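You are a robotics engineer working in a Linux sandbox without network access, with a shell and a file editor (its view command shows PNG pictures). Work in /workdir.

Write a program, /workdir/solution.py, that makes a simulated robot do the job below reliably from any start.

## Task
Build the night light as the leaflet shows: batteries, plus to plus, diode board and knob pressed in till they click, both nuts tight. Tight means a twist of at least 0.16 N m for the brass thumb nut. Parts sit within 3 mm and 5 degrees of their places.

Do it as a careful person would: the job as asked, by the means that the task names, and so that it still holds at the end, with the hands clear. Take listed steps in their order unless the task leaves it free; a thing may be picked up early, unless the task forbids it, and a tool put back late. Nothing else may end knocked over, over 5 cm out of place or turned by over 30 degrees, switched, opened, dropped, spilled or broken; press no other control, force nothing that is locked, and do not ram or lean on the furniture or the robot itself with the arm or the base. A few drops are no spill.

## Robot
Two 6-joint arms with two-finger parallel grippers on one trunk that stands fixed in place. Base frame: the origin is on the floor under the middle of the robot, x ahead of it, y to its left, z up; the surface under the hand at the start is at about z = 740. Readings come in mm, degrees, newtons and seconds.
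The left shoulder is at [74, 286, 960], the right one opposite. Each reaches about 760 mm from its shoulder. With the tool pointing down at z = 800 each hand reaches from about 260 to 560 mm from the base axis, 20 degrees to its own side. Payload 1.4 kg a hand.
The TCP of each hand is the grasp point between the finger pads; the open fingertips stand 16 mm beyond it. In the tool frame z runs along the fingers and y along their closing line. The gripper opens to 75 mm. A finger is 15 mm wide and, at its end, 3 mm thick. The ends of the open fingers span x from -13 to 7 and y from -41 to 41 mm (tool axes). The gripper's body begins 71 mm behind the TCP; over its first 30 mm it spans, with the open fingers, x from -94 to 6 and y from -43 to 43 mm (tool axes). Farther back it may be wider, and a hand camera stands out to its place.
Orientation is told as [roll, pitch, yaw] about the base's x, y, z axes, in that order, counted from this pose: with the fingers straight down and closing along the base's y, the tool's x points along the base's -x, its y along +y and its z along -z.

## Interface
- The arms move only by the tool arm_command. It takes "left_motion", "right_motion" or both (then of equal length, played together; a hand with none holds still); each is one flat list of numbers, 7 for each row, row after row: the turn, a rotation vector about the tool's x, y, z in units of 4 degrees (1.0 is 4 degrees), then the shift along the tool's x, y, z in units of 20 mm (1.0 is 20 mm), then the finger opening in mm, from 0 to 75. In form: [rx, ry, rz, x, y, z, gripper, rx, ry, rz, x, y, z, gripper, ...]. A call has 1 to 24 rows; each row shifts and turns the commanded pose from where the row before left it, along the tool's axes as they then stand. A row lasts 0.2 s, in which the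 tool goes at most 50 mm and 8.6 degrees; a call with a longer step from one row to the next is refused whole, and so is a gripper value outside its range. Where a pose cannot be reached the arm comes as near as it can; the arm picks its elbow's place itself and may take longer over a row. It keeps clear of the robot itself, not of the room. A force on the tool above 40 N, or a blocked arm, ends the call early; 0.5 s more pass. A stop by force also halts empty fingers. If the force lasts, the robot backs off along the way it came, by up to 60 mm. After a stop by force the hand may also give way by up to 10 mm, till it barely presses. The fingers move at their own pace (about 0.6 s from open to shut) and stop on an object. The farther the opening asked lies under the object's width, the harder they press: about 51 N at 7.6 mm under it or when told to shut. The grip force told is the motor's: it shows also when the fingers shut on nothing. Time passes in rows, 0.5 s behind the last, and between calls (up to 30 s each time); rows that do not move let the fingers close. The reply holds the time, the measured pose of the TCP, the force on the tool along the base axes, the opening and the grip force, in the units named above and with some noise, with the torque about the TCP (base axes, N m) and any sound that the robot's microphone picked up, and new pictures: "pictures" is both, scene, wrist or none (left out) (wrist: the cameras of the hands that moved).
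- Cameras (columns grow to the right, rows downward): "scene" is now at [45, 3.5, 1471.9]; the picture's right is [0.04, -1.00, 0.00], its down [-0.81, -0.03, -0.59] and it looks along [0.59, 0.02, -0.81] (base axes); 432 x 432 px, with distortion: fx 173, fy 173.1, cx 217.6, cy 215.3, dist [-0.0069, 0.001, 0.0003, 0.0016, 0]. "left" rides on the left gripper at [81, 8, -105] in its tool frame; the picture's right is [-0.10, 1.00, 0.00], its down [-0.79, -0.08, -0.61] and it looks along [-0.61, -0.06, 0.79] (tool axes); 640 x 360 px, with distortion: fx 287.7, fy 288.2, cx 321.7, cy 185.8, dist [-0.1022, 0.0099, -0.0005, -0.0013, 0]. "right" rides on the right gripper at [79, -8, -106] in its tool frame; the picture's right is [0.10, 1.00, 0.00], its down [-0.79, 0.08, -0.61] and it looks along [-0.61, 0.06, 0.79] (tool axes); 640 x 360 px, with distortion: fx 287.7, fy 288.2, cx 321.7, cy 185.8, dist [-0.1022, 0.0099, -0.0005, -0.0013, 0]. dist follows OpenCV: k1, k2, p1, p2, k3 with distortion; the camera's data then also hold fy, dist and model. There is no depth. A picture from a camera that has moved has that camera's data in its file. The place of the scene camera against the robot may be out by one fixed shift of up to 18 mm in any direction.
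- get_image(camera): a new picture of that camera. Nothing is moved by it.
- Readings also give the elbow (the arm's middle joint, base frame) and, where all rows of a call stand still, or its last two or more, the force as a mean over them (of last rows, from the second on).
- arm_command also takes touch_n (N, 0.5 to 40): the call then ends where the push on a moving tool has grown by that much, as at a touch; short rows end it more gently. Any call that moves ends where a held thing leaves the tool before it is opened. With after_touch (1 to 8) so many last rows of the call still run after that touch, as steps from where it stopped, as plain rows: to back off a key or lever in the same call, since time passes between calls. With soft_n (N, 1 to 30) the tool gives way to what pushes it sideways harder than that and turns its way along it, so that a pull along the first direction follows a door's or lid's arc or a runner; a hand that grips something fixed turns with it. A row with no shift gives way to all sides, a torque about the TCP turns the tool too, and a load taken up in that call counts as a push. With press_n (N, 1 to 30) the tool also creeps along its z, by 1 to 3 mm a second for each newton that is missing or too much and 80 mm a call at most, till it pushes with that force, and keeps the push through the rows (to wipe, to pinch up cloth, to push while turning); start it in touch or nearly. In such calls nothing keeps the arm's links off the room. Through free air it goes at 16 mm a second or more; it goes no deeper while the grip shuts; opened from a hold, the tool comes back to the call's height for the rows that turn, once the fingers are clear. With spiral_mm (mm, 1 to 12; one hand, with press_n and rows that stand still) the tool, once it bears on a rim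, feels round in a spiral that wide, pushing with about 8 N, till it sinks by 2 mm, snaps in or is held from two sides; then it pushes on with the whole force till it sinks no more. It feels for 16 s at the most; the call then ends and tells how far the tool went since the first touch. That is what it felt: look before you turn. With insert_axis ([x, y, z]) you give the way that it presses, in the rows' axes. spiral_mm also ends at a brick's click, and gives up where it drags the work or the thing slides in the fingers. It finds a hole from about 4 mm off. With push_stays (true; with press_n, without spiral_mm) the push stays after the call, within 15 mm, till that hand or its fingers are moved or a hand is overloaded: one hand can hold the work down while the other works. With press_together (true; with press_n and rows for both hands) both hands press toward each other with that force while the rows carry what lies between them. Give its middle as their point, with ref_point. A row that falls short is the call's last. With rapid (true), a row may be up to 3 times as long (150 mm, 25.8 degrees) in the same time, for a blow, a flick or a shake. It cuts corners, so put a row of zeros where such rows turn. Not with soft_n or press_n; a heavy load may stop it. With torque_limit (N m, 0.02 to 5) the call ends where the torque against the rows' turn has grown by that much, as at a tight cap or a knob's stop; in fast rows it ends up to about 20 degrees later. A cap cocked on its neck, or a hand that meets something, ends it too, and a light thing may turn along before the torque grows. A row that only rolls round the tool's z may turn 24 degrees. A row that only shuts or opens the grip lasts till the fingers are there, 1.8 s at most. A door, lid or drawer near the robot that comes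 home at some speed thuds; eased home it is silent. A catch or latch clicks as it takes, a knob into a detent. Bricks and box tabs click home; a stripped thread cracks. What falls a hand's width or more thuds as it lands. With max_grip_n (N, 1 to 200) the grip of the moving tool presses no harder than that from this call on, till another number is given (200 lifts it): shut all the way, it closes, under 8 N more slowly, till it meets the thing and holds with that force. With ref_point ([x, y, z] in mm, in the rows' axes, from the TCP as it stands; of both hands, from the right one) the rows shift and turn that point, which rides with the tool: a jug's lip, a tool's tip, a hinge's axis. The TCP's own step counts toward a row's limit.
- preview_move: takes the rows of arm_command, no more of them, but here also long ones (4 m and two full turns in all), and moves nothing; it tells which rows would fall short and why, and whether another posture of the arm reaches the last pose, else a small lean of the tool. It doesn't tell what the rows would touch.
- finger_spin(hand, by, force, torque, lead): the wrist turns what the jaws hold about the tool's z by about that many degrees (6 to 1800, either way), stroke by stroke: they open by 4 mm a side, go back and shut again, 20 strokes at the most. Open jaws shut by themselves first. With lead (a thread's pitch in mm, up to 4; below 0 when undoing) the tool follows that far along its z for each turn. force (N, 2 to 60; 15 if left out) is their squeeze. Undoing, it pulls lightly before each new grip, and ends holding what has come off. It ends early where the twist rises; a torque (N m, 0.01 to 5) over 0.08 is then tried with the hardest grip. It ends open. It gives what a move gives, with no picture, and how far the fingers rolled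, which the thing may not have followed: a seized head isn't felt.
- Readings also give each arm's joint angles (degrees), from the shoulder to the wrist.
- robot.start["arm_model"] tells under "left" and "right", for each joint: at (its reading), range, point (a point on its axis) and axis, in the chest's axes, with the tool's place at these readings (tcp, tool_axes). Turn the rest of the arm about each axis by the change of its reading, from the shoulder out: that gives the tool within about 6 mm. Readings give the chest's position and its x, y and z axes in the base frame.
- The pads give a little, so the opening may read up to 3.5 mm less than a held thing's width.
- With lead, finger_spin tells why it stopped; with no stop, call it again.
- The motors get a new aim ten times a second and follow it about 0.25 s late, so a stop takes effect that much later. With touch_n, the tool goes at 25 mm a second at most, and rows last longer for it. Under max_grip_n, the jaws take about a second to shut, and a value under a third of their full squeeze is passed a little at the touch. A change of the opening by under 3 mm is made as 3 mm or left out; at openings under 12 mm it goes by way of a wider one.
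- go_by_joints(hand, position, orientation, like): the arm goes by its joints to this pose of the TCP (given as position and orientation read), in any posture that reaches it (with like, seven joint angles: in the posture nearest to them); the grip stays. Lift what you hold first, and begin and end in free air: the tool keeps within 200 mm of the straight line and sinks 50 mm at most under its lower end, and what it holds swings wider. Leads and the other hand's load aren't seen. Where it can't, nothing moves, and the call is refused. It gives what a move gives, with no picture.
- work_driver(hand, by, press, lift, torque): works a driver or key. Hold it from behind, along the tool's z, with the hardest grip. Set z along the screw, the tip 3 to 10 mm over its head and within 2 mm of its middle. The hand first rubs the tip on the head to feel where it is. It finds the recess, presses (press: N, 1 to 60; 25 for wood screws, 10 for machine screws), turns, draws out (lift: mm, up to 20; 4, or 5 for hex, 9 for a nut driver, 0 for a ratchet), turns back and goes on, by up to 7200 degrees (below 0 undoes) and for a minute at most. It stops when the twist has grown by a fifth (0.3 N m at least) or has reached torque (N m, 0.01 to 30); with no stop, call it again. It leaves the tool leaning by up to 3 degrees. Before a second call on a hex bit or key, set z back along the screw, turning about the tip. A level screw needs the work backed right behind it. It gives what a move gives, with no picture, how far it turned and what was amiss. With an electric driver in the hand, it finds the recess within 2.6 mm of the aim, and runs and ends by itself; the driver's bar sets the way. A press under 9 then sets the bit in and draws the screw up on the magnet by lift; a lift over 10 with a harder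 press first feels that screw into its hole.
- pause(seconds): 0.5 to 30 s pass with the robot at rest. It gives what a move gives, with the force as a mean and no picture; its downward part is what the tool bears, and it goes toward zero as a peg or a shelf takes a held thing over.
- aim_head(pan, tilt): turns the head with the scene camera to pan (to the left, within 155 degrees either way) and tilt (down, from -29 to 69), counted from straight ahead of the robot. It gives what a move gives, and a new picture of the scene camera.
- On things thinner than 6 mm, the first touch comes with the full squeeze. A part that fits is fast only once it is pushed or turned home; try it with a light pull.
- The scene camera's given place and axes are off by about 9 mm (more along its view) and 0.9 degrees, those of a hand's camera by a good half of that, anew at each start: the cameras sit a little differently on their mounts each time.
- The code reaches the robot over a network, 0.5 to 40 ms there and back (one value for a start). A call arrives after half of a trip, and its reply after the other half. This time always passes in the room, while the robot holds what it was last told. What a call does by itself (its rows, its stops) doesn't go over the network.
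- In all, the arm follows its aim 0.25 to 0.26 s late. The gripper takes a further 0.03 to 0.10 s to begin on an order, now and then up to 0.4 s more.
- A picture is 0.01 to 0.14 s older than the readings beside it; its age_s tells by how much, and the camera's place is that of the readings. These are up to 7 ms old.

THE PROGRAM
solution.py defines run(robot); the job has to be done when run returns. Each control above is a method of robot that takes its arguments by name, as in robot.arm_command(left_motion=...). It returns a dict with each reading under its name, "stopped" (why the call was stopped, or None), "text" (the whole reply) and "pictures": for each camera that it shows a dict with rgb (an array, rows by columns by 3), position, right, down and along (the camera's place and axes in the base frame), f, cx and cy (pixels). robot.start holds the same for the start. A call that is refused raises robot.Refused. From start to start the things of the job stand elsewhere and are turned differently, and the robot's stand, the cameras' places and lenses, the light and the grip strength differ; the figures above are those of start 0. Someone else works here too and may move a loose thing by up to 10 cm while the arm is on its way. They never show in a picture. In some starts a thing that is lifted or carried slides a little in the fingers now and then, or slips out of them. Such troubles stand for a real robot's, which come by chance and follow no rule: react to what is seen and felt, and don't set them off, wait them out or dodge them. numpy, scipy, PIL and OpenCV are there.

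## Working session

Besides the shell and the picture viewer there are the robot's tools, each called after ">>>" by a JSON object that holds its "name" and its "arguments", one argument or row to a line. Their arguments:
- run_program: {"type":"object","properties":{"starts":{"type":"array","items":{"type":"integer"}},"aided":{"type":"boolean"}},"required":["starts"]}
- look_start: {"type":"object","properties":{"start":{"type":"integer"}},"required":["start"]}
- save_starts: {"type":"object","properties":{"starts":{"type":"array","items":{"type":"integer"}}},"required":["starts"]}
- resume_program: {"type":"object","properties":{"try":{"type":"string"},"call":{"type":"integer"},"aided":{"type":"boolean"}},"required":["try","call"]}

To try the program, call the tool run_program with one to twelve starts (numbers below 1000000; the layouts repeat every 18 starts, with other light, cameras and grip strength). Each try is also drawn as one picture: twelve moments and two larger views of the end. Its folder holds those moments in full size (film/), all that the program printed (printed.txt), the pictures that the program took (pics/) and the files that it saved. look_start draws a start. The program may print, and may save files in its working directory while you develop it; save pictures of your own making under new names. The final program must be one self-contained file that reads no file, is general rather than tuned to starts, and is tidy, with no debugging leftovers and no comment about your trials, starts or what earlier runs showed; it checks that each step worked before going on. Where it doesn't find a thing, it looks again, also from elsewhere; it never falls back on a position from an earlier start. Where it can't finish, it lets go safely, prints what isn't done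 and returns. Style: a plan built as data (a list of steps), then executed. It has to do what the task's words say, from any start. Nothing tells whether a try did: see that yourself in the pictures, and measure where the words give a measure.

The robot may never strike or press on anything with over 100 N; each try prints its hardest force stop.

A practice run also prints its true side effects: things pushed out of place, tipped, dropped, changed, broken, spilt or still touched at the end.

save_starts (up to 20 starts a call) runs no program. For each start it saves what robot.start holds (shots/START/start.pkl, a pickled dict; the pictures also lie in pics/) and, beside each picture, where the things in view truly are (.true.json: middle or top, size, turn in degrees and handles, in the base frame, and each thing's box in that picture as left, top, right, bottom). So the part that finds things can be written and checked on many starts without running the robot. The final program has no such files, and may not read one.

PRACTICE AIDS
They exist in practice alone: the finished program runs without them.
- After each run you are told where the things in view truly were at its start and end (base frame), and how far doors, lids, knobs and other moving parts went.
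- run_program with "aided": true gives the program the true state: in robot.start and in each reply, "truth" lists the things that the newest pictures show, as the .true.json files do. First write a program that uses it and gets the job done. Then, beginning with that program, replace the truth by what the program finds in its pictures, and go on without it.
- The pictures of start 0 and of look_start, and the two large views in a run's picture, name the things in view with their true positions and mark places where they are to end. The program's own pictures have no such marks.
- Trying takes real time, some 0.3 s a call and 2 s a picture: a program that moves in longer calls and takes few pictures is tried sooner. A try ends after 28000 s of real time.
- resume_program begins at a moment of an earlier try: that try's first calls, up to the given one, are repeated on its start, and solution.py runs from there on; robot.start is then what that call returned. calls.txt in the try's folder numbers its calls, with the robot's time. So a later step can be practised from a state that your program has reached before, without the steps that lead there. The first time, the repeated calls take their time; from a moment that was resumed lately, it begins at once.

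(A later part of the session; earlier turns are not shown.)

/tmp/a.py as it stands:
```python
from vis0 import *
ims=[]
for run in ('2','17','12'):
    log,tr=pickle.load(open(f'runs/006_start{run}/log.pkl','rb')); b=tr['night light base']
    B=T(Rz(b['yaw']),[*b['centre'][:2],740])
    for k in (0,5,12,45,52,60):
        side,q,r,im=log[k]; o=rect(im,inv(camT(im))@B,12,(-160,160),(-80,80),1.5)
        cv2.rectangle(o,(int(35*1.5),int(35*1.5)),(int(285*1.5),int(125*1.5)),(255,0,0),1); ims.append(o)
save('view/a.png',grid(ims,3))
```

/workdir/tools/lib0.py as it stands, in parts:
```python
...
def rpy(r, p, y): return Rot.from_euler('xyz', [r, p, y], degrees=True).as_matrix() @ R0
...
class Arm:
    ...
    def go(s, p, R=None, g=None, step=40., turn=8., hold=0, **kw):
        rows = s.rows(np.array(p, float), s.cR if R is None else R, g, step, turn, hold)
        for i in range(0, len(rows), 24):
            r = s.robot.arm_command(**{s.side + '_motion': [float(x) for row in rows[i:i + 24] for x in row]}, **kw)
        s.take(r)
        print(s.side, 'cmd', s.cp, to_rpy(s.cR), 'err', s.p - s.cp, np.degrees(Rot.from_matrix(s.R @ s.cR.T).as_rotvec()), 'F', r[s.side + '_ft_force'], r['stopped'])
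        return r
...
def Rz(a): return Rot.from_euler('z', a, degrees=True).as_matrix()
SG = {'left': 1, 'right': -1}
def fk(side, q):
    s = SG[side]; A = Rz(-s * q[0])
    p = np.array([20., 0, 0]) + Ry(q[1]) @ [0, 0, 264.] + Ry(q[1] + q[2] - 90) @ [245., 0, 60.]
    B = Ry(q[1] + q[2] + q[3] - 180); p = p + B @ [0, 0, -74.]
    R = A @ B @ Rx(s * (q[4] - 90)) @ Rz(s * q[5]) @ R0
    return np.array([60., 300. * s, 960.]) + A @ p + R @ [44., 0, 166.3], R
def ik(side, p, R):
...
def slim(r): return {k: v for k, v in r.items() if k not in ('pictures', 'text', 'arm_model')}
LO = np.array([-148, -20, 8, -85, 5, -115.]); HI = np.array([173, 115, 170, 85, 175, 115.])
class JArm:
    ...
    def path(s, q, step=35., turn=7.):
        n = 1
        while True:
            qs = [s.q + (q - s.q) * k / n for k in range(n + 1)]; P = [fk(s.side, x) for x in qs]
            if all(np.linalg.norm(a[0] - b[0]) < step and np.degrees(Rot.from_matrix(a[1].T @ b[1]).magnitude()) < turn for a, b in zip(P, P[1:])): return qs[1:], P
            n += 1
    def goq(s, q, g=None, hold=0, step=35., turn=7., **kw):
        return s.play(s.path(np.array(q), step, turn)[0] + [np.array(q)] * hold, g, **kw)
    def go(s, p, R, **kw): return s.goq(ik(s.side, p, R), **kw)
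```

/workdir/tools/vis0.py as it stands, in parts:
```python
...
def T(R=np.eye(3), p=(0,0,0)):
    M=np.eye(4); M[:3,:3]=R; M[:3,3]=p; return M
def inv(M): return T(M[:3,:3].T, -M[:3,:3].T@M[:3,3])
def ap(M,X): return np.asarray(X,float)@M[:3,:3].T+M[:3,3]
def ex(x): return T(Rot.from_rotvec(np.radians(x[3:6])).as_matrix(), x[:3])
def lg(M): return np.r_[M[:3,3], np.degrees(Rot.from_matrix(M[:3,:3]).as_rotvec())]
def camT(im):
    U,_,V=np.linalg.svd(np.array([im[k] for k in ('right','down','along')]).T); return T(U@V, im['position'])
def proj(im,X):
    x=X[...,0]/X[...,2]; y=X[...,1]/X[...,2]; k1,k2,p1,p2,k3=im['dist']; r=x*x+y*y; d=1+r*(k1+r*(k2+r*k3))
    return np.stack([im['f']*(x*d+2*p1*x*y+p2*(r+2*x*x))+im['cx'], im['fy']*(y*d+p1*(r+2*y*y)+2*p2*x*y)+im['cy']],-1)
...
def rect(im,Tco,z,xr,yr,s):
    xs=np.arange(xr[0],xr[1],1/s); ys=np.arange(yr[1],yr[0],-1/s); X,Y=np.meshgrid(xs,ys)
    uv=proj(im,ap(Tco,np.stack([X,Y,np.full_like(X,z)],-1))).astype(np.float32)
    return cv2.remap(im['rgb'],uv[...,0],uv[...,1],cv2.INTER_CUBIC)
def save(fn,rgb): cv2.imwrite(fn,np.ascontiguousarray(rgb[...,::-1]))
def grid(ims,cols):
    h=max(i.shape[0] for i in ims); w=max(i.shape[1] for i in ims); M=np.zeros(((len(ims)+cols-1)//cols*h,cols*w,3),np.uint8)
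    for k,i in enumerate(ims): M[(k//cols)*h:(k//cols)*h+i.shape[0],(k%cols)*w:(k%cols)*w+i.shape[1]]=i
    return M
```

View /workdir/view/a.png

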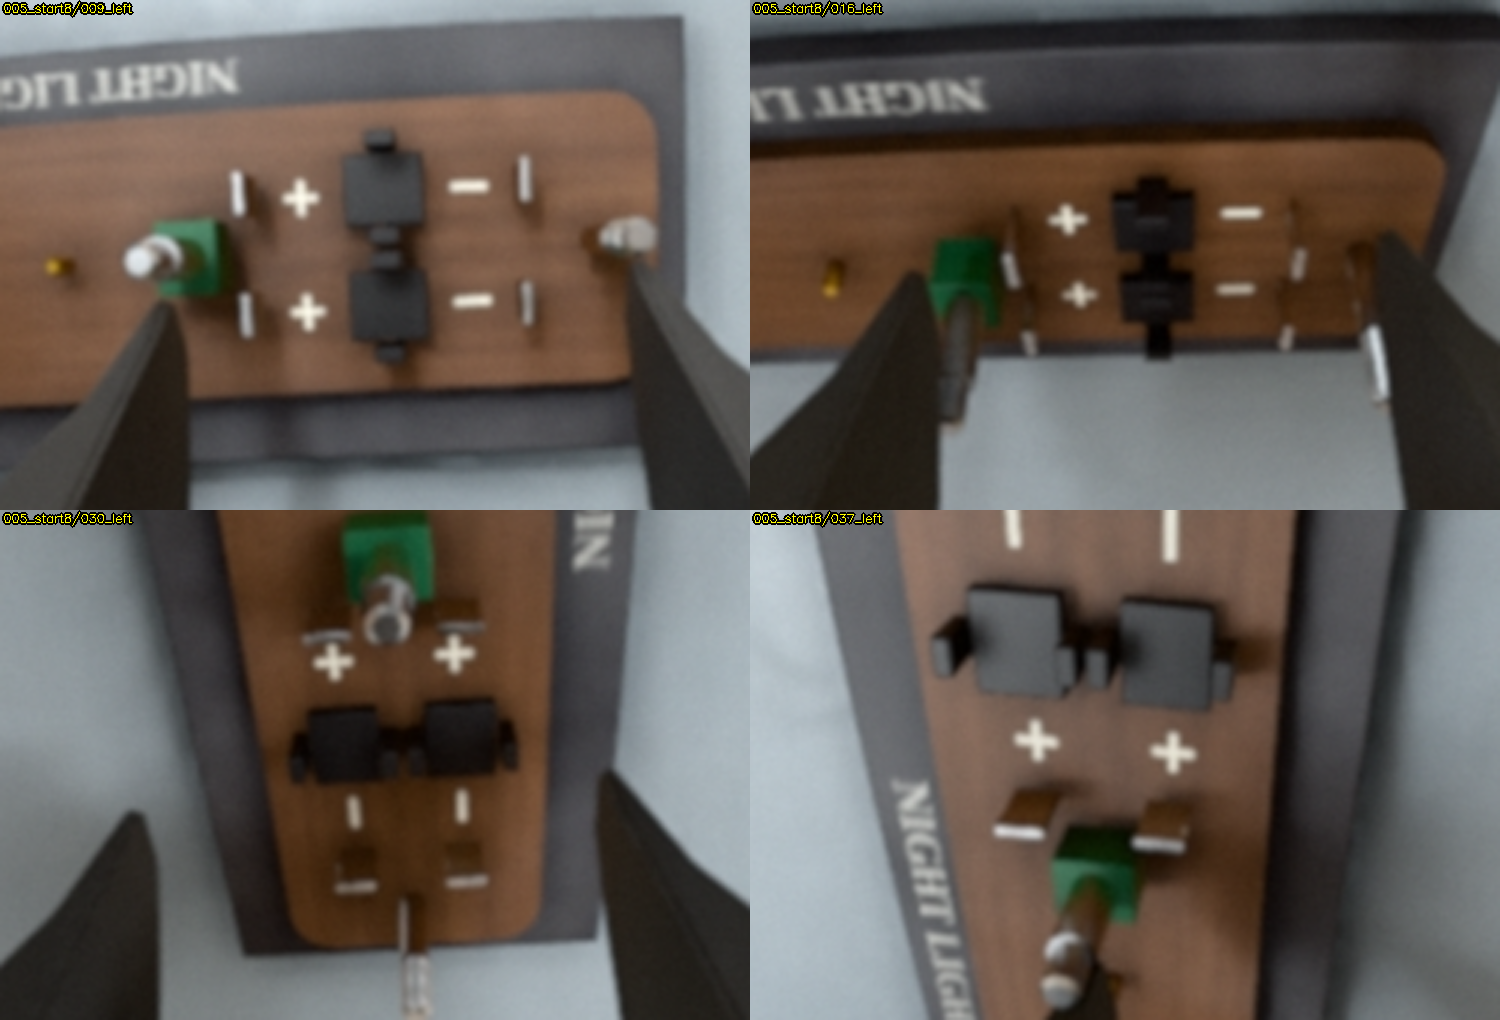

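```bash
cd /workdir; echo $PYTHONPATH; cp /tmp/a.py tools/a.py; python3 tools/a.py
```

```text
(no output)
```

View /workdir/view/a.png

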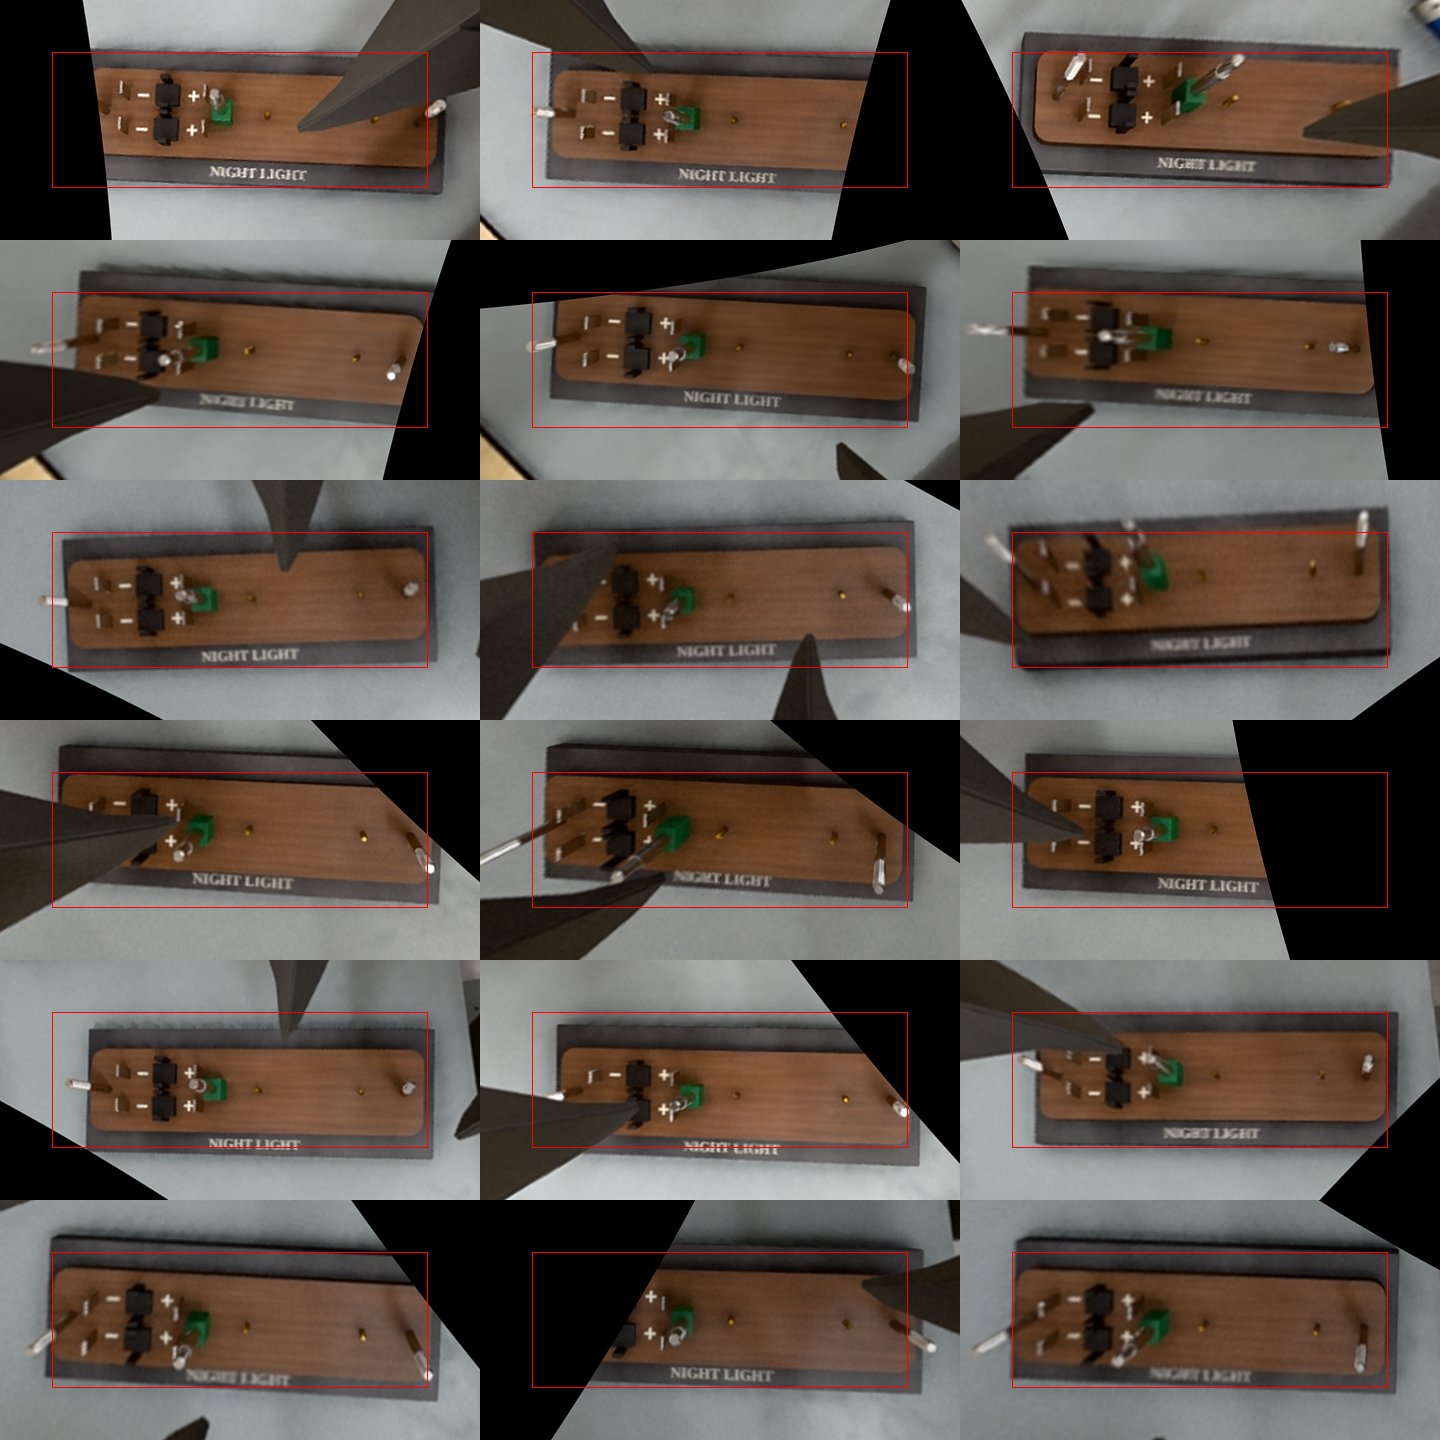

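```bash
cd /workdir; cat >> tools/vis0.py <<'EOF'
def rrect(a,b,r,step=3.,c=(0,0)):
    """points and outward normals of a rounded rectangle with half sizes a,b"""
    P=[];N=[]
    for k,(n,h,l) in enumerate((((1,0),a,b),((0,1),b,a),((-1,0),a,b),((0,-1),b,a))):
        n=np.array(n,float); t=np.array([-n[1],n[0]]); m=max(1,int(round(2*(l-r)/step)))
        if l-r>.1:
            for s in (np.arange(m)+.5)/m*2-1: P.append(n*h+t*s*(l-r)); N.append(n)
        if r>0:
            for th in (np.arange(3)+.5)/3*np.pi/2:
                d=n*np.cos(th)+t*np.sin(th); P.append(n*(h-r)+t*(l-r)+d*r); N.append(d)
    return np.array(P)+c,np.array(N)
def E(P,N,z,w,side=0):
    n=len(P); return np.c_[P,np.full(n,z),N,np.zeros(n),-N[:,1],N[:,0],np.zeros(n),np.tile(np.array(w,float)/np.linalg.norm(w),(n,1)),np.full(n,side)]
def finger_mask(im,side,g=75):
    m=np.zeros((360,640),np.uint8)
    pl=np.array([[258,140],[232,150],[105,290],[105,360],[535,360],[535,290],[420,150],[392,150],[384,275],[262,275]])
    if side=='left': pl=np.array([[258,150],[232,150],[110,280],[110,360],[560,360],[560,280],[415,135],[392,135],[392,275],[262,275]])
    return cv2.dilate(cv2.fillPoly(m,[pl],1),np.ones((13,13)))
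def occluded(P,c,boxes):
    o=np.zeros(len(P),bool); d=c-P; d=np.where(abs(d)<1e-9,1e-9,d)
    for lo,hi in boxes:
        a=(np.array(lo)-P)/d; b=(np.array(hi)-P)/d; t0=np.minimum(a,b).max(1); t1=np.maximum(a,b).min(1)
        o|=(t0<t1)&(t1>0.005)&(t0<1)
    return o
def prep(im):
    if 'gx' not in im:
        f=cv2.GaussianBlur(im['rgb'].astype(np.float32),(0,0),.8)
        im['gx']=cv2.Sobel(f,cv2.CV_32F,1,0,ksize=3)/8; im['gy']=cv2.Sobel(f,cv2.CV_32F,0,1,ksize=3)/8
def visible(im,Tco,M,mask,boxes):
    c=inv(Tco)[:3,3]; v=c-M[:,:3]; v/=np.linalg.norm(v,axis=1)[:,None]; fac=(v*M[:,3:6]).sum(1)
    ok=(M[:,12]==0)|(M[:,12]*fac>np.where(M[:,12]>0,.12,0))
    X=ap(Tco,M[:,:3]); uv=proj(im,X); ok&=(X[:,2]>20)&(np.hypot(X[:,0],X[:,1])<1.7*X[:,2])&(uv[:,0]>4)&(uv[:,0]<635)&(uv[:,1]>4)&(uv[:,1]<355)
    ok&=~occluded(M[:,:3],c,boxes); u=uv[ok].round().astype(int); ok[ok]=mask[u[:,1],u[:,0]]==0
    t=proj(im,ap(Tco,M[:,:3]+M[:,6:9]*.1))-uv; n=np.c_[t[:,1],-t[:,0]]; n/=np.linalg.norm(n,axis=1)[:,None]+1e-12
    o=proj(im,ap(Tco,M[:,:3]+M[:,3:6]*.1))-uv; n*=np.sign((n*o).sum(1))[:,None]
    return ok,uv,n
def measure(im,Tco,M,mask,boxes,L):
    prep(im); ok,uv,n=visible(im,Tco,M,mask,boxes); i=np.nonzero(ok)[0]
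    if len(i)<5: return i[:0],uv[:0],n[:0],np.zeros(0)
    uv=uv[i]; n=n[i]; ts=np.arange(-L,L+.1,.5); G=(uv[:,None]+n[:,None]*ts[None,:,None]).astype(np.float32)
    g=cv2.remap(im['gx'],G[...,0],G[...,1],cv2.INTER_CUBIC)*n[:,None,:1]+cv2.remap(im['gy'],G[...,0],G[...,1],cv2.INTER_CUBIC)*n[:,None,1:]
    s=-(g*M[i,None,9:12]).sum(2); pk=(s[:,1:-1]>=s[:,:-2])&(s[:,1:-1]>s[:,2:])
    sc=np.where(pk,s[:,1:-1],0)*np.exp(-.5*(ts[1:-1]/L)**2); k=sc.argmax(1)+1; r=np.arange(len(i))
    a,b,c=s[r,k-1],s[r,k],s[r,k+1]; t=ts[k]+.25*(a-c)/np.minimum(a-2*b+c,-1e-6); good=sc.max(1)>1.5
    return i[good],(uv+n*t[:,None])[good],n[good],b[good]
def coarse(im,Tco,M,mask,boxes,R=24,A=6,st=2.):
    prep(im); ok,uv,n=visible(im,Tco,M,mask*0,[]); M=M[ok][::2]; n=n[ok][::2]
    gx=cv2.GaussianBlur(im['gx'],(0,0),1.2)*(1-mask[...,None]); gy=cv2.GaussianBlur(im['gy'],(0,0),1.2)*(1-mask[...,None])
    d=np.arange(-R,R+.1,st); dd=np.array([(x,y,0) for x in d for y in d]); best=(-1e9,)
    for a in np.arange(-A,A+.1,1.):
        uv=proj(im,ap(Tco,(M[:,:3]@Rz(a).T)[None]+dd[:,None])).astype(np.float32)
        g=cv2.remap(gx,uv[...,0],uv[...,1],cv2.INTER_LINEAR)*n[None,:,:1]+cv2.remap(gy,uv[...,0],uv[...,1],cv2.INTER_LINEAR)*n[None,:,1:]
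        s=np.clip(-(g*M[None,:,9:12]).sum(2),-2,6).sum(1); k=s.argmax()
        if s[k]>best[0]: best=(s[k],T(Rz(a),dd[k]))
    return Tco@best[1]
def fit(im,Tco,M,mask,boxes,Ls=(8,5,3,2),sig=(20,20,10,3,3,5)):
    x=np.zeros(6)
    for L in Ls:
        i,uv,n,s=measure(im,Tco@ex(x),M,mask,boxes,L)
        f=lambda x:((proj(im,ap(Tco@ex(x),M[i,:3]))-uv)*n).sum(1)
        for it in range(5):
            r=f(x); J=np.array([(f(x+e*1e-3)-r)/1e-3 for e in np.eye(6)]).T
            w=1/(1+(r/(L*.15+.1))**2)/.5**2; H=J.T@(J*w[:,None])+np.diag(1/np.array(sig)**2.)
            x=x-np.linalg.solve(H,J.T@(w*r)+x/np.array(sig)**2.)
    return Tco@ex(x),(i,uv,n,f(x)),np.linalg.inv(H)
EOF
cat > tools/a2.py <<'EOF'
from vis0 import *
def base_model(p):
    a,b,r,z1,sa,sb,z0,dv,zb=p
    P,N=rrect(117,29,8); P=P+N*np.array([a-117,b-29]); P2,N2=rrect(125,45,0); P2=P2+N2*np.array([sa-125,sb-45])+[0,dv]
    P3=np.array([(u,v*9.5+e*.8) for u in (-83,-81,-79) for v in (1,-1) for e in (1,-1)])
    return np.r_[E(P,N,z1,[1,.2,-.6]),E(P2,N2,z0,[-1,-1,-1],-1),E(P2,N2,zb,[-1,-1,-1],1)]
boxes=[((u-6,-6,13),(u+6,6,60)) for u in (-105,105,-25)]+[((-98,-22,13),(-35,22,28))]
if __name__=='__main__':
  p=np.array([117,29,8,12,125,45,6,0,0.]); data=[]
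  for run in ('2','17','12'):
    log,tr=pickle.load(open(f'runs/006_start{run}/log.pkl','rb')); b=tr['night light base']
    B=T(Rz(b['yaw']),[*b['centre'][:2],740])
    for side,q,r,im in log:
        m=finger_mask(im,side); M=base_model(p); T0=coarse(im,inv(camT(im))@B,M,m,boxes)
        T1,o,C=fit(im,T0,M,m,boxes); im.pop('gx'); im.pop('gy'); data.append(dict(run=run,side=side,q=q,r=r,im=im,T=T1,o=o,B=B,C=C))
  for rep in range(4):
    H=np.zeros((9,9)); g=np.zeros(9); rs=[]
    for d in data:
        im=d['im']; d['T'],d['o'],d['C']=fit(im,d['T'],base_model(p),finger_mask(im,d['side']),boxes,(4,2.5)); im.pop('gx'); im.pop('gy')
        i,uv,n,r=d['o']; rs.append(np.median(abs(r)))
        if len(i)<150 or rs[-1]>.4: continue
        f=lambda x:((proj(im,ap(d['T']@ex(x[:6]),base_model(p+x[6:])[i,:3]))-uv)*n).sum(1)
        J=np.array([(f(e*1e-3)-r)/1e-3 for e in np.eye(15)]).T; w=1/(1+(r/.4)**2); A=J.T@(J*w[:,None]); bb=J.T@(w*r)
        K=A[6:,:6]@np.linalg.inv(A[:6,:6]); H+=A[6:,6:]-K@A[:6,6:]; g+=bb[6:]-K@bb[:6]
    H+=np.diag([0,0,1e9,0,1e9,0,0,0,1e9]); p-=np.linalg.solve(H,g); print(p.round(2).tolist(),np.percentile(rs,[10,50,90,98]).round(2).tolist())
  pickle.dump((p,data),open('view/basefit.pkl','wb'))
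EOF
time python3 tools/a2.py
```

```text
[116.98, 29.1, 8.0, 13.13, 125.0, 45.21, 6.77, 0.05, 0.0] [0.07, 0.11, 0.3, 0.43]
[116.93, 29.1, 8.0, 14.07, 125.0, 45.25, 7.46, 0.06, 0.0] [0.07, 0.11, 0.23, 0.35]
[116.91, 29.1, 8.0, 14.41, 125.0, 45.26, 7.69, 0.08, 0.0] [0.07, 0.09, 0.16, 0.31]
[116.9, 29.09, 8.0, 14.52, 125.0, 45.26, 7.74, 0.1, 0.0] [0.07, 0.09, 0.14, 0.29]
real	1m14.514s
user	1m6.349s
sys	0m11.373s
```

```bash
cd /workdir; cat > tools/a3.py <<'EOF'
from vis0 import *
p,data=pickle.load(open('view/basefit.pkl','rb'))
good=[d for d in data if len(d['o'][0])>200 and np.median(abs(d['o'][3]))<.15]
print(len(good))
def stack(z,xr,yr,s):
    A=[]
    for d in good[::2]:
        im=d['im']; o=rect(im,d['T'],z,xr,yr,s).astype(np.float32); m=rect(dict(im,rgb=(1-finger_mask(im,d['side']))*255),d['T'],z,xr,yr,s)
        o[m<250]=np.nan; A.append(o)
    o=np.nanmedian(A,0); o=np.clip(np.nan_to_num(o)*1.5,0,255).astype(np.uint8)
    for x in range(int(xr[0]),int(xr[1]),10): cv2.line(o,(int((x-xr[0])*s),0),(int((x-xr[0])*s),8),(255,255,0)); cv2.putText(o,str(x),(int((x-xr[0])*s)-10,20),0,.35,(255,255,0))
    for y in range(int(yr[0]),int(yr[1]),10): cv2.line(o,(0,int((yr[1]-y)*s)),(8,int((yr[1]-y)*s)),(255,255,0))
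    cv2.putText(o,f'z={z}',(10,o.shape[0]-5),0,.5,(0,255,255)); return o
save('view/a.png',grid([stack(z,(-120,10),(-30,30),5) for z in (14.6,17,22,26,30,55)],2))
EOF
python3 tools/a3.py 2>/dev/null
cat > tools/a4.py <<'EOF'
from vis0 import *
np.set_printoptions(precision=2)
p,data=pickle.load(open('view/basefit.pkl','rb'))
def axes(side,q):
    o=[]; p0,R0_=fk(side,q)
    for j in range(6):
        e=np.zeros(6); e[j]=.01; p1,R1=fk(side,q+e); o.append(np.r_[(p1-p0)/.01,np.degrees(Rot.from_matrix(R1@R0_.T).as_rotvec())/.01])
    return np.array(o)
def grav(side,q):
    p,R=fk(side,q); J=axes(side,q); c=R@[-44,0,-110.]
    t=-(J[:,2]+np.cross(J[:,3:]*np.pi/180,c)[:,2])*180/np.pi/1000*9.8*1.0
    r2=np.sin(np.radians(q[1]))*.264; r3=np.cos(np.radians(q[1]+q[2]-90-13.8))*.252
    t[1]+=9.8*(r2*2.+r3*.8); t[2]+=9.8*r3*.8
    return t
for run in ('2','17','12'):
  for side in SG:
    D=[d for d in data if d['run']==run and d['side']==side and len(d['o'][0])>200 and np.median(abs(d['o'][3]))<.15 and np.sqrt(np.diag(d['C']))[3:].max()<.5]
    for d in D:
        d['qm']=ik(side,d['r'][side+'_position'],rpy(*d['r'][side+'_orientation'])); d['g']=grav(side,d['qm']); pp,R=fk(side,d['qm']); d['X']=inv(T(R,pp))@camT(d['im'])
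        d['W']=np.linalg.cholesky(np.linalg.inv(d['C']*.25+np.diag([.1,.1,.1,.001,.001,.001]))).T; d['s']=np.clip(d['q']-d['qm'],-.5,.5)*2
    X=D[0]['X']
    for name,on in (('off',[1,0,0,0]),('off+sag',[1,1,0,0]),('off+sag+bl',[1,1,1,0]),('all',[1,1,1,1])):
        def err(x):
            o=[]
            for d in D:
                pp,R=fk(side,d['qm']+x[:6]+on[1]*x[12:18]*d['g']+on[2]*x[18:24]*d['s']); C=ex(x[24:30]*on[3])@T(R,pp)@X@ex(x[6:12])
                o.append(lg(inv(d['T'])@inv(C)@d['B']))
            return np.array(o)
        sg=np.r_[[3]*6,[5]*3,[.6]*3,[2]*6,[1]*6,[3,3,3,.5,.5,.5]]
        s=least_squares(lambda x:np.r_[np.einsum('nij,nj->ni',np.array([d['W'] for d in D]),err(x)).ravel(),x/sg],np.zeros(30),loss='soft_l1',max_nfev=15)
        print(run,side,len(D),name,'rms',np.sqrt((err(s.x)**2).mean(0)))
        if name=='off+sag+bl': x=s.x; print('    off',x[:6],'cam',x[6:12],'\n    sag',x[12:18],'bl',x[18:24])
EOF
time python3 tools/a4.py
```

```text
201
2 left 33 off rms [1.24 1.73 0.94 0.74 0.53 0.24]
2 left 33 off+sag rms [1.26 1.2  0.76 0.72 0.56 0.24]
2 left 33 off+sag+bl rms [1.19 0.92 0.8  0.69 0.5  0.14]
    off [-0.18 -1.03  0.08 -1.26  1.1   2.3 ] cam [-0.08 -3.96 -3.49 -0.5  -0.04 -0.13] 
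    sag [ 0.    0.07  0.34  0.4  -0.94  0.02] bl [-0.2  -0.06 -0.01 -0.13 -0.13 -0.07]
2 left 33 all rms [1.11 0.84 0.71 0.69 0.43 0.13]
2 right 35 off rms [3.28 1.38 1.23 0.53 0.5  0.21]
2 right 35 off+sag rms [2.91 1.26 1.18 0.59 0.51 0.21]
2 right 35 off+sag+bl rms [2.83 1.27 1.24 0.6  0.57 0.17]
    off [ 0.6  -2.51  0.81 -4.43 -0.99 -3.82] cam [-2.44 -1.59 -1.25 -0.1  -0.59  1.25] 
    sag [ 0.    0.07  0.69 -0.94  1.83  0.  ] bl [-0.14 -0.05 -0.   -0.   -0.04 -0.09]
2 right 35 all rms [3.44 1.81 1.75 0.68 0.84 0.23]
17 left 38 off rms [1.3  1.06 1.06 0.46 0.28 0.22]
17 left 38 off+sag rms [1.13 1.05 1.03 0.47 0.25 0.22]
17 left 38 off+sag+bl rms [1.04 0.78 0.96 0.47 0.27 0.12]
    off [ 0.31 -0.41 -0.95 -0.75  1.37 -1.26] cam [-1.26 -1.59  3.03  0.19  0.2   0.28] 
    sag [0.   0.04 0.37 0.56 0.74 0.  ] bl [-0.23 -0.1  -0.03 -0.06 -0.04 -0.09]
17 left 38 all rms [1.18 0.71 0.89 0.44 0.27 0.1 ]
17 right 33 off rms [2.62 1.56 0.86 0.49 0.67 0.27]
17 right 33 off+sag rms [2.45 1.21 1.02 0.61 0.54 0.27]
17 right 33 off+sag+bl rms [2.49 0.83 1.26 0.61 0.46 0.18]
    off [ 0.89 -2.03 -0.57 -2.5   1.09  0.61] cam [ 0.56 -1.89 11.32 -0.2   1.03 -1.06] 
    sag [0.   0.11 0.56 0.26 1.54 0.01] bl [-0.22 -0.11 -0.01 -0.07 -0.03 -0.16]
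17 right 33 all rms [2.   1.15 0.9  0.38 0.19 0.11]
12 left 39 off rms [1.75 1.55 1.81 0.62 0.42 0.22]
12 left 39 off+sag rms [1.76 1.21 0.91 0.88 0.36 0.2 ]
12 left 39 off+sag+bl rms [1.44 1.27 1.33 0.88 0.35 0.13]
    off [ 1.29 -5.33  0.73 -3.99  1.69  2.11] cam [-1.07 -3.26 -4.4   0.55 -0.21 -0.36] 
    sag [-0.    0.27  0.71  0.55  2.49  0.  ] bl [-0.21 -0.02 -0.01 -0.14 -0.12 -0.05]
12 left 39 all rms [0.98 1.07 1.13 0.62 0.25 0.12]
12 right 23 off rms [1.28 1.3  0.92 0.33 0.5  0.26]
12 right 23 off+sag rms [1.26 0.85 0.8  0.34 0.52 0.28]
12 right 23 off+sag+bl rms [0.83 0.94 0.85 0.32 0.45 0.26]
    off [ 1.07  0.26 -0.51 -2.72  1.56 -0.6 ] cam [ 0.18 -0.29  9.25  0.6   0.56 -0.18] 
    sag [-0.   -0.02  0.45  0.31  0.37  0.  ] bl [-0.26 -0.02 -0.05 -0.04 -0.06 -0.15]
12 right 23 all rms [1.89 1.64 2.15 0.45 0.44 0.22]
real	0m44.929s
user	0m44.979s
sys	0m0.104s
```

View /workdir/view/a.png

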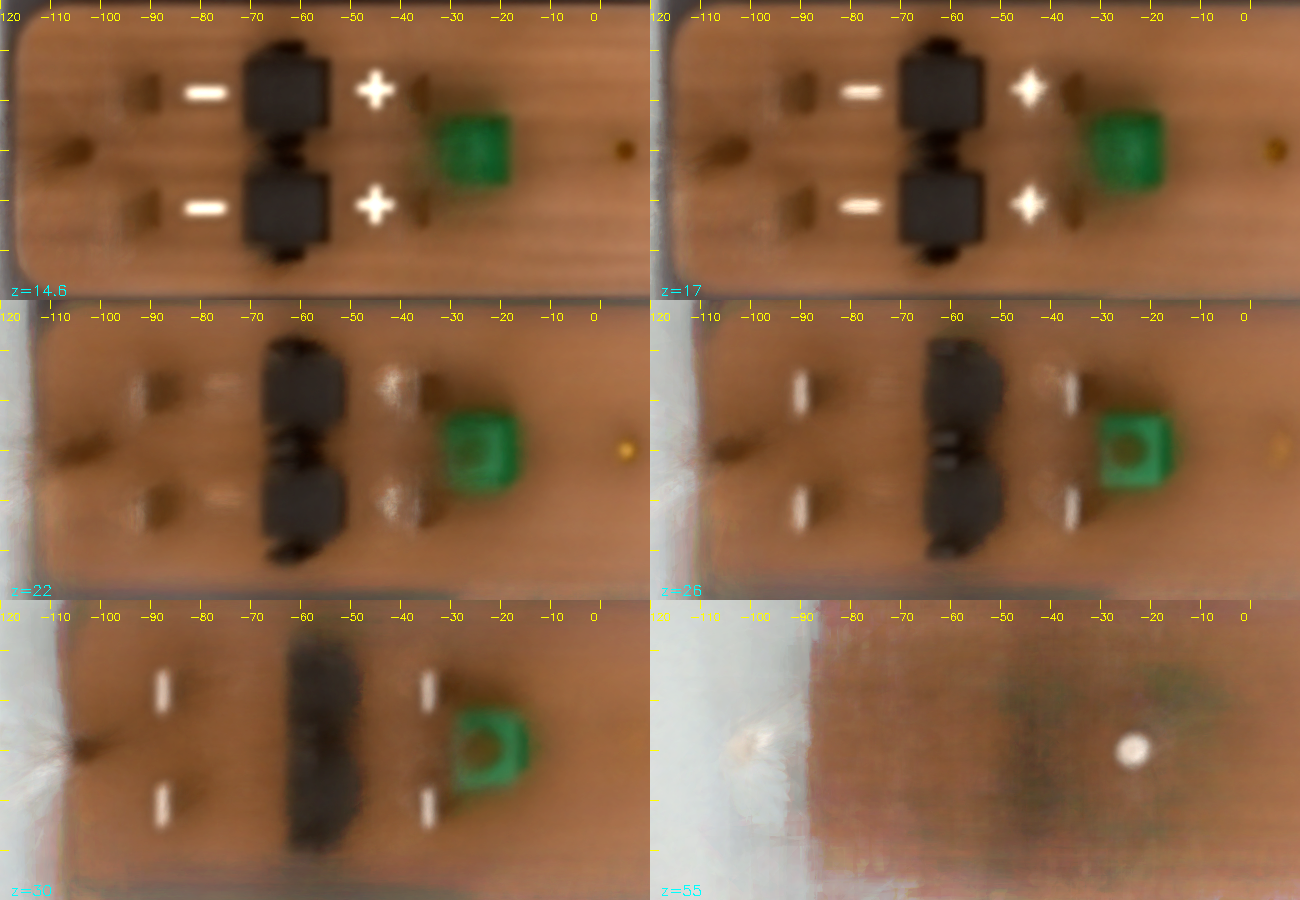

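```bash
cd /workdir; cat > tools/a3.py <<'EOF'
from vis0 import *
p,data=pickle.load(open('view/basefit.pkl','rb'))
good=[d for d in data if len(d['o'][0])>150 and np.median(abs(d['o'][3]))<.15]
def side(u,n=3,s=8,zr=(10,66)):
    c=[]
    for d in good:
        C=inv(d['T'])[:3,3]-[u,0,45]; uv=proj(d['im'],ap(d['T'],[[u,0,z] for z in zr]))
        if (uv<5).any() or (uv>[635,355]).any() or finger_mask(d['im'],d['side'])[uv[:,1].astype(int),uv[:,0].astype(int)].any(): continue
        c.append((np.linalg.norm(uv[0]-uv[1]),d,C))
    c.sort(key=lambda x:-x[0]); A=[]
    for _,d,C in c[:10]:
        n_=np.r_[C[:2],0]/np.linalg.norm(C[:2]); F=T(np.array([np.cross([0,0,1],n_),[0,0,1],n_]).T,[u,0,0])
        A.append(rect(d['im'],d['T']@F,0,(-8,8),zr,s))
    o=grid([np.mean(A,0).astype(np.uint8)]+A[:n],n+1)
    for z in range(zr[0],zr[1],5): cv2.line(o,(0,(zr[1]-z)*s),(8,(zr[1]-z)*s),(255,255,0)); cv2.putText(o,str(z),(10,(zr[1]-z)*s+4),0,.35,(255,255,0))
    return o
save('view/a.png',grid([side(-104),side(104),side(-24),side(5,zr=(10,35)),side(79,zr=(10,35))],3)[:650])
EOF
python3 tools/a3.py 2>/dev/null
```

```text
(no output)
```

View /workdir/view/a.png

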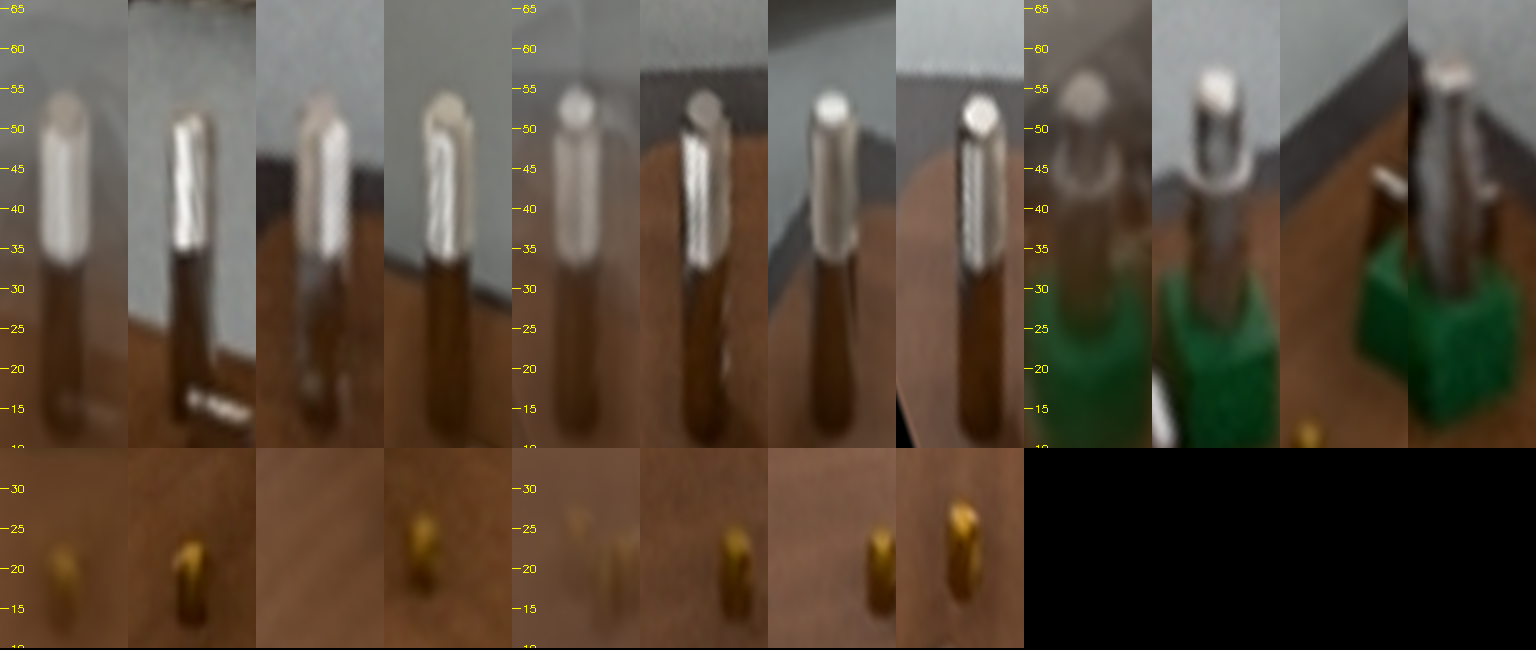

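```bash
cd /workdir
cat tools/lib0.py > solution.py; cat >> solution.py <<'EOF'
def run(robot):
    log = []; rng = np.random.default_rng(1)
    A = {s: JArm(robot, s, [300, 380 * SG[s], 980], [0, 0, 0]) for s in SG}
    tr = {t['name']: t for t in robot.start['truth'] + robot.get_image(camera='scene')['truth']}
    for side, names in (('left', ['walnut frame', 'slotted top plate', 'white acrylic frame']), ('right', ['diode board', 'dimmer knob', 'blue battery', 'brass thumb nut', 'orange acrylic pane', 'green acrylic pane', 'blue acrylic pane'])):
      a = A[side]; home = a.q.copy()
      for name in names:
        n = 0; B = np.array(tr[name]['centre']); pane = 'pane' in name
        for it in range(5000):
            R = rpy(rng.uniform(-20, 20), rng.uniform(-50 if pane else -15, 35), 0); R = Rz(rng.uniform(-50, 50) if pane else rng.uniform(-120, 120)) @ R
            d = a.cR @ np.array([rng.uniform(-.15, .15), rng.uniform(-.35, -.2), 1]); d /= np.linalg.norm(d)
            p = B - R @ (a.cp + d * rng.uniform(150, 260 if pane else 210))
            q = ik(side, p, R)
            if q is None or (q < LO).any() or (q > HI).any() or abs(q[4] - 90) > 40 or q[1] < -10: continue
            qs, P = a.path(q)
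            pts = np.array([x + Rr @ v for x, Rr in P for v in ([0, 40, 16], [0, -40, 16], a.cp + [20, 0, 20], [-94, 0, -71])])
            if pts[:, 2].min() < (805 if side == 'left' else 790) or pts[:, 0].min() < 130: continue
            if side == 'right' and ((pts[:, 0] > tr['orange acrylic pane']['centre'][0] - 40) & (pts[:, 2] < 840) | (pts[:, 0] > tr['blue acrylic pane']['centre'][0] - 50) & (pts[:, 2] < 910)).any(): continue
            if len(qs) > 22: continue
            r = a.goq(q, hold=2)
            if r['stopped']: print(r['stopped']); break
            im = robot.get_image(camera=side)
            log.append((side, name, slim(r), im['pictures'][side])); n += 1
            if n == 6: break
        a.go(fk(side, a.q)[0] * [1, 1, 0] + [0, 0, 930], fk(side, a.q)[1]) if ik(side, fk(side, a.q)[0] * [1, 1, 0] + [0, 0, 930], fk(side, a.q)[1]) is not None else None
      a.goq(home)
    for side, a in A.items():
        a.go([330, 130 * SG[side], 930], rpy(0, 20, -20 * SG[side]))
        for g in (75, 60, 45, 30, 15, 0):
            r = a.goq(a.q, g=g, hold=6); log.append((side, 'g%d' % g, slim(r), robot.get_image(camera=side)['pictures'][side]))
        a.go([300, 380 * SG[side], 980], rpy(0, 0, 0))
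    A['right'].go([330, -190, 900], rpy(0, -45, 80), g=0)
    for yaw, g in ((0, 75), (0, 15), (-90, 75), (-90, 15), (50, 15)):
        r = A['left'].go([330, 20, 900], rpy(0, 0, yaw), g=g, hold=4); log.append(('right', 'other', slim(r), robot.get_image(camera='right')['pictures']['right']))
    pickle.dump((log, tr), open('log.pkl', 'wb'))
EOF
```

```text
(no output)
```

>>> {"name": "run_program", "arguments": {
  "starts": [17],
  "aided": true
}}

```text
start 17: the program ran to its end; ended at 228 s after 174 calls; force stops 0; side effects: none; picture: runs/007_start17/film.png
truly, at the start (base frame, mm): night light base middle [366.0, -11.0, 769.0], turned 167.0 degrees; walnut frame middle [306.0, 451.0, 755.0], turned -86.0 degrees; white acrylic frame middle [503.0, 332.0, 761.0], turned -97.0 degrees; slotted top plate middle [414.0, 343.0, 761.0], turned -97.0 degrees; orange acrylic pane middle [432.0, -261.0, 775.0], turned -87.0 degrees; green acrylic pane middle [514.0, -385.0, 793.0], turned -87.0 degrees; blue acrylic pane middle [507.0, -257.0, 810.0], turned -87.0 degrees; diode board middle [329.0, -362.0, 751.0], turned 81.0 degrees; dimmer knob middle [336.0, -151.0, 747.0], turned -100.0 degrees; blue battery middle [399.0, -223.0, 753.0], turned 101.0 degrees; blue battery middle [269.0, -157.0, 747.0], turned -148.0 degrees; brass thumb nut middle [233.0, -311.0, 747.0], turned 168.0 degrees; brass thumb nut middle [244.0, -435.0, 747.0], turned 56.0 degrees; pane parts board middle [416.0, -328.0, 750.0], turned -87.0 degrees; frame parts board middle [414.0, 343.0, 748.0], turned -97.0 degrees
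truly, at the end (base frame, mm): night light base middle [366.0, -11.0, 769.0], turned 167.0 degrees; walnut frame middle [246.0, 474.0, 745.0], turned -93.0 degrees; white acrylic frame middle [503.0, 332.0, 761.0], turned -97.0 degrees; slotted top plate middle [414.0, 343.0, 761.0], turned -97.0 degrees; orange acrylic pane middle [432.0, -261.0, 775.0], turned -87.0 degrees; green acrylic pane middle [514.0, -385.0, 793.0], turned -87.0 degrees; blue acrylic pane middle [507.0, -257.0, 810.0], turned -87.0 degrees; diode board middle [329.0, -362.0, 751.0], turned 81.0 degrees; dimmer knob middle [336.0, -151.0, 747.0], turned -100.0 degrees; blue battery middle [399.0, -223.0, 753.0], turned 101.0 degrees; blue battery middle [269.0, -157.0, 747.0], turned -148.0 degrees; brass thumb nut middle [233.0, -311.0, 747.0], turned 168.0 degrees; brass thumb nut middle [244.0, -435.0, 747.0], turned 56.0 degrees; pane parts board middle [416.0, -328.0, 750.0], turned -87.0 degrees; frame parts board middle [414.0, 343.0, 748.0], turned -97.0 degrees; night light leaflet middle [705.0, 116.0, 873.0], turned -92.0 degrees
```

```bash
cd /workdir; cat > tools/a5.py <<'EOF'
from vis0 import *
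log,tr=pickle.load(open('runs/007_start17/log.pkl','rb'))
print([(i,l[1][:6]) for i,l in enumerate(log) if i==0 or log[i-1][1]!=l[1]])
f=lambda l,s=1: cv2.resize(np.clip((l[3]['rgb']/255.)**.6*255,0,255).astype(np.uint8),None,fx=s,fy=s,interpolation=cv2.INTER_AREA)
save('view/a.png',grid([f(l) for l in log if l[1]=='other'][:4]+[f(l) for l in log if l[1] in('g15','g0') and l[0]=='right'],2))
EOF
python3 tools/a5.py
```

```text
[(0, 'walnut'), (6, 'slotte'), (12, 'white '), (18, 'diode '), (24, 'dimmer'), (30, 'blue b'), (36, 'brass '), (42, 'orange'), (48, 'green '), (54, 'blue a'), (60, 'g75'), (61, 'g60'), (62, 'g45'), (63, 'g30'), (64, 'g15'), (65, 'g0'), (66, 'g75'), (67, 'g60'), (68, 'g45'), (69, 'g30'), (70, 'g15'), (71, 'g0'), (72, 'other')]
```

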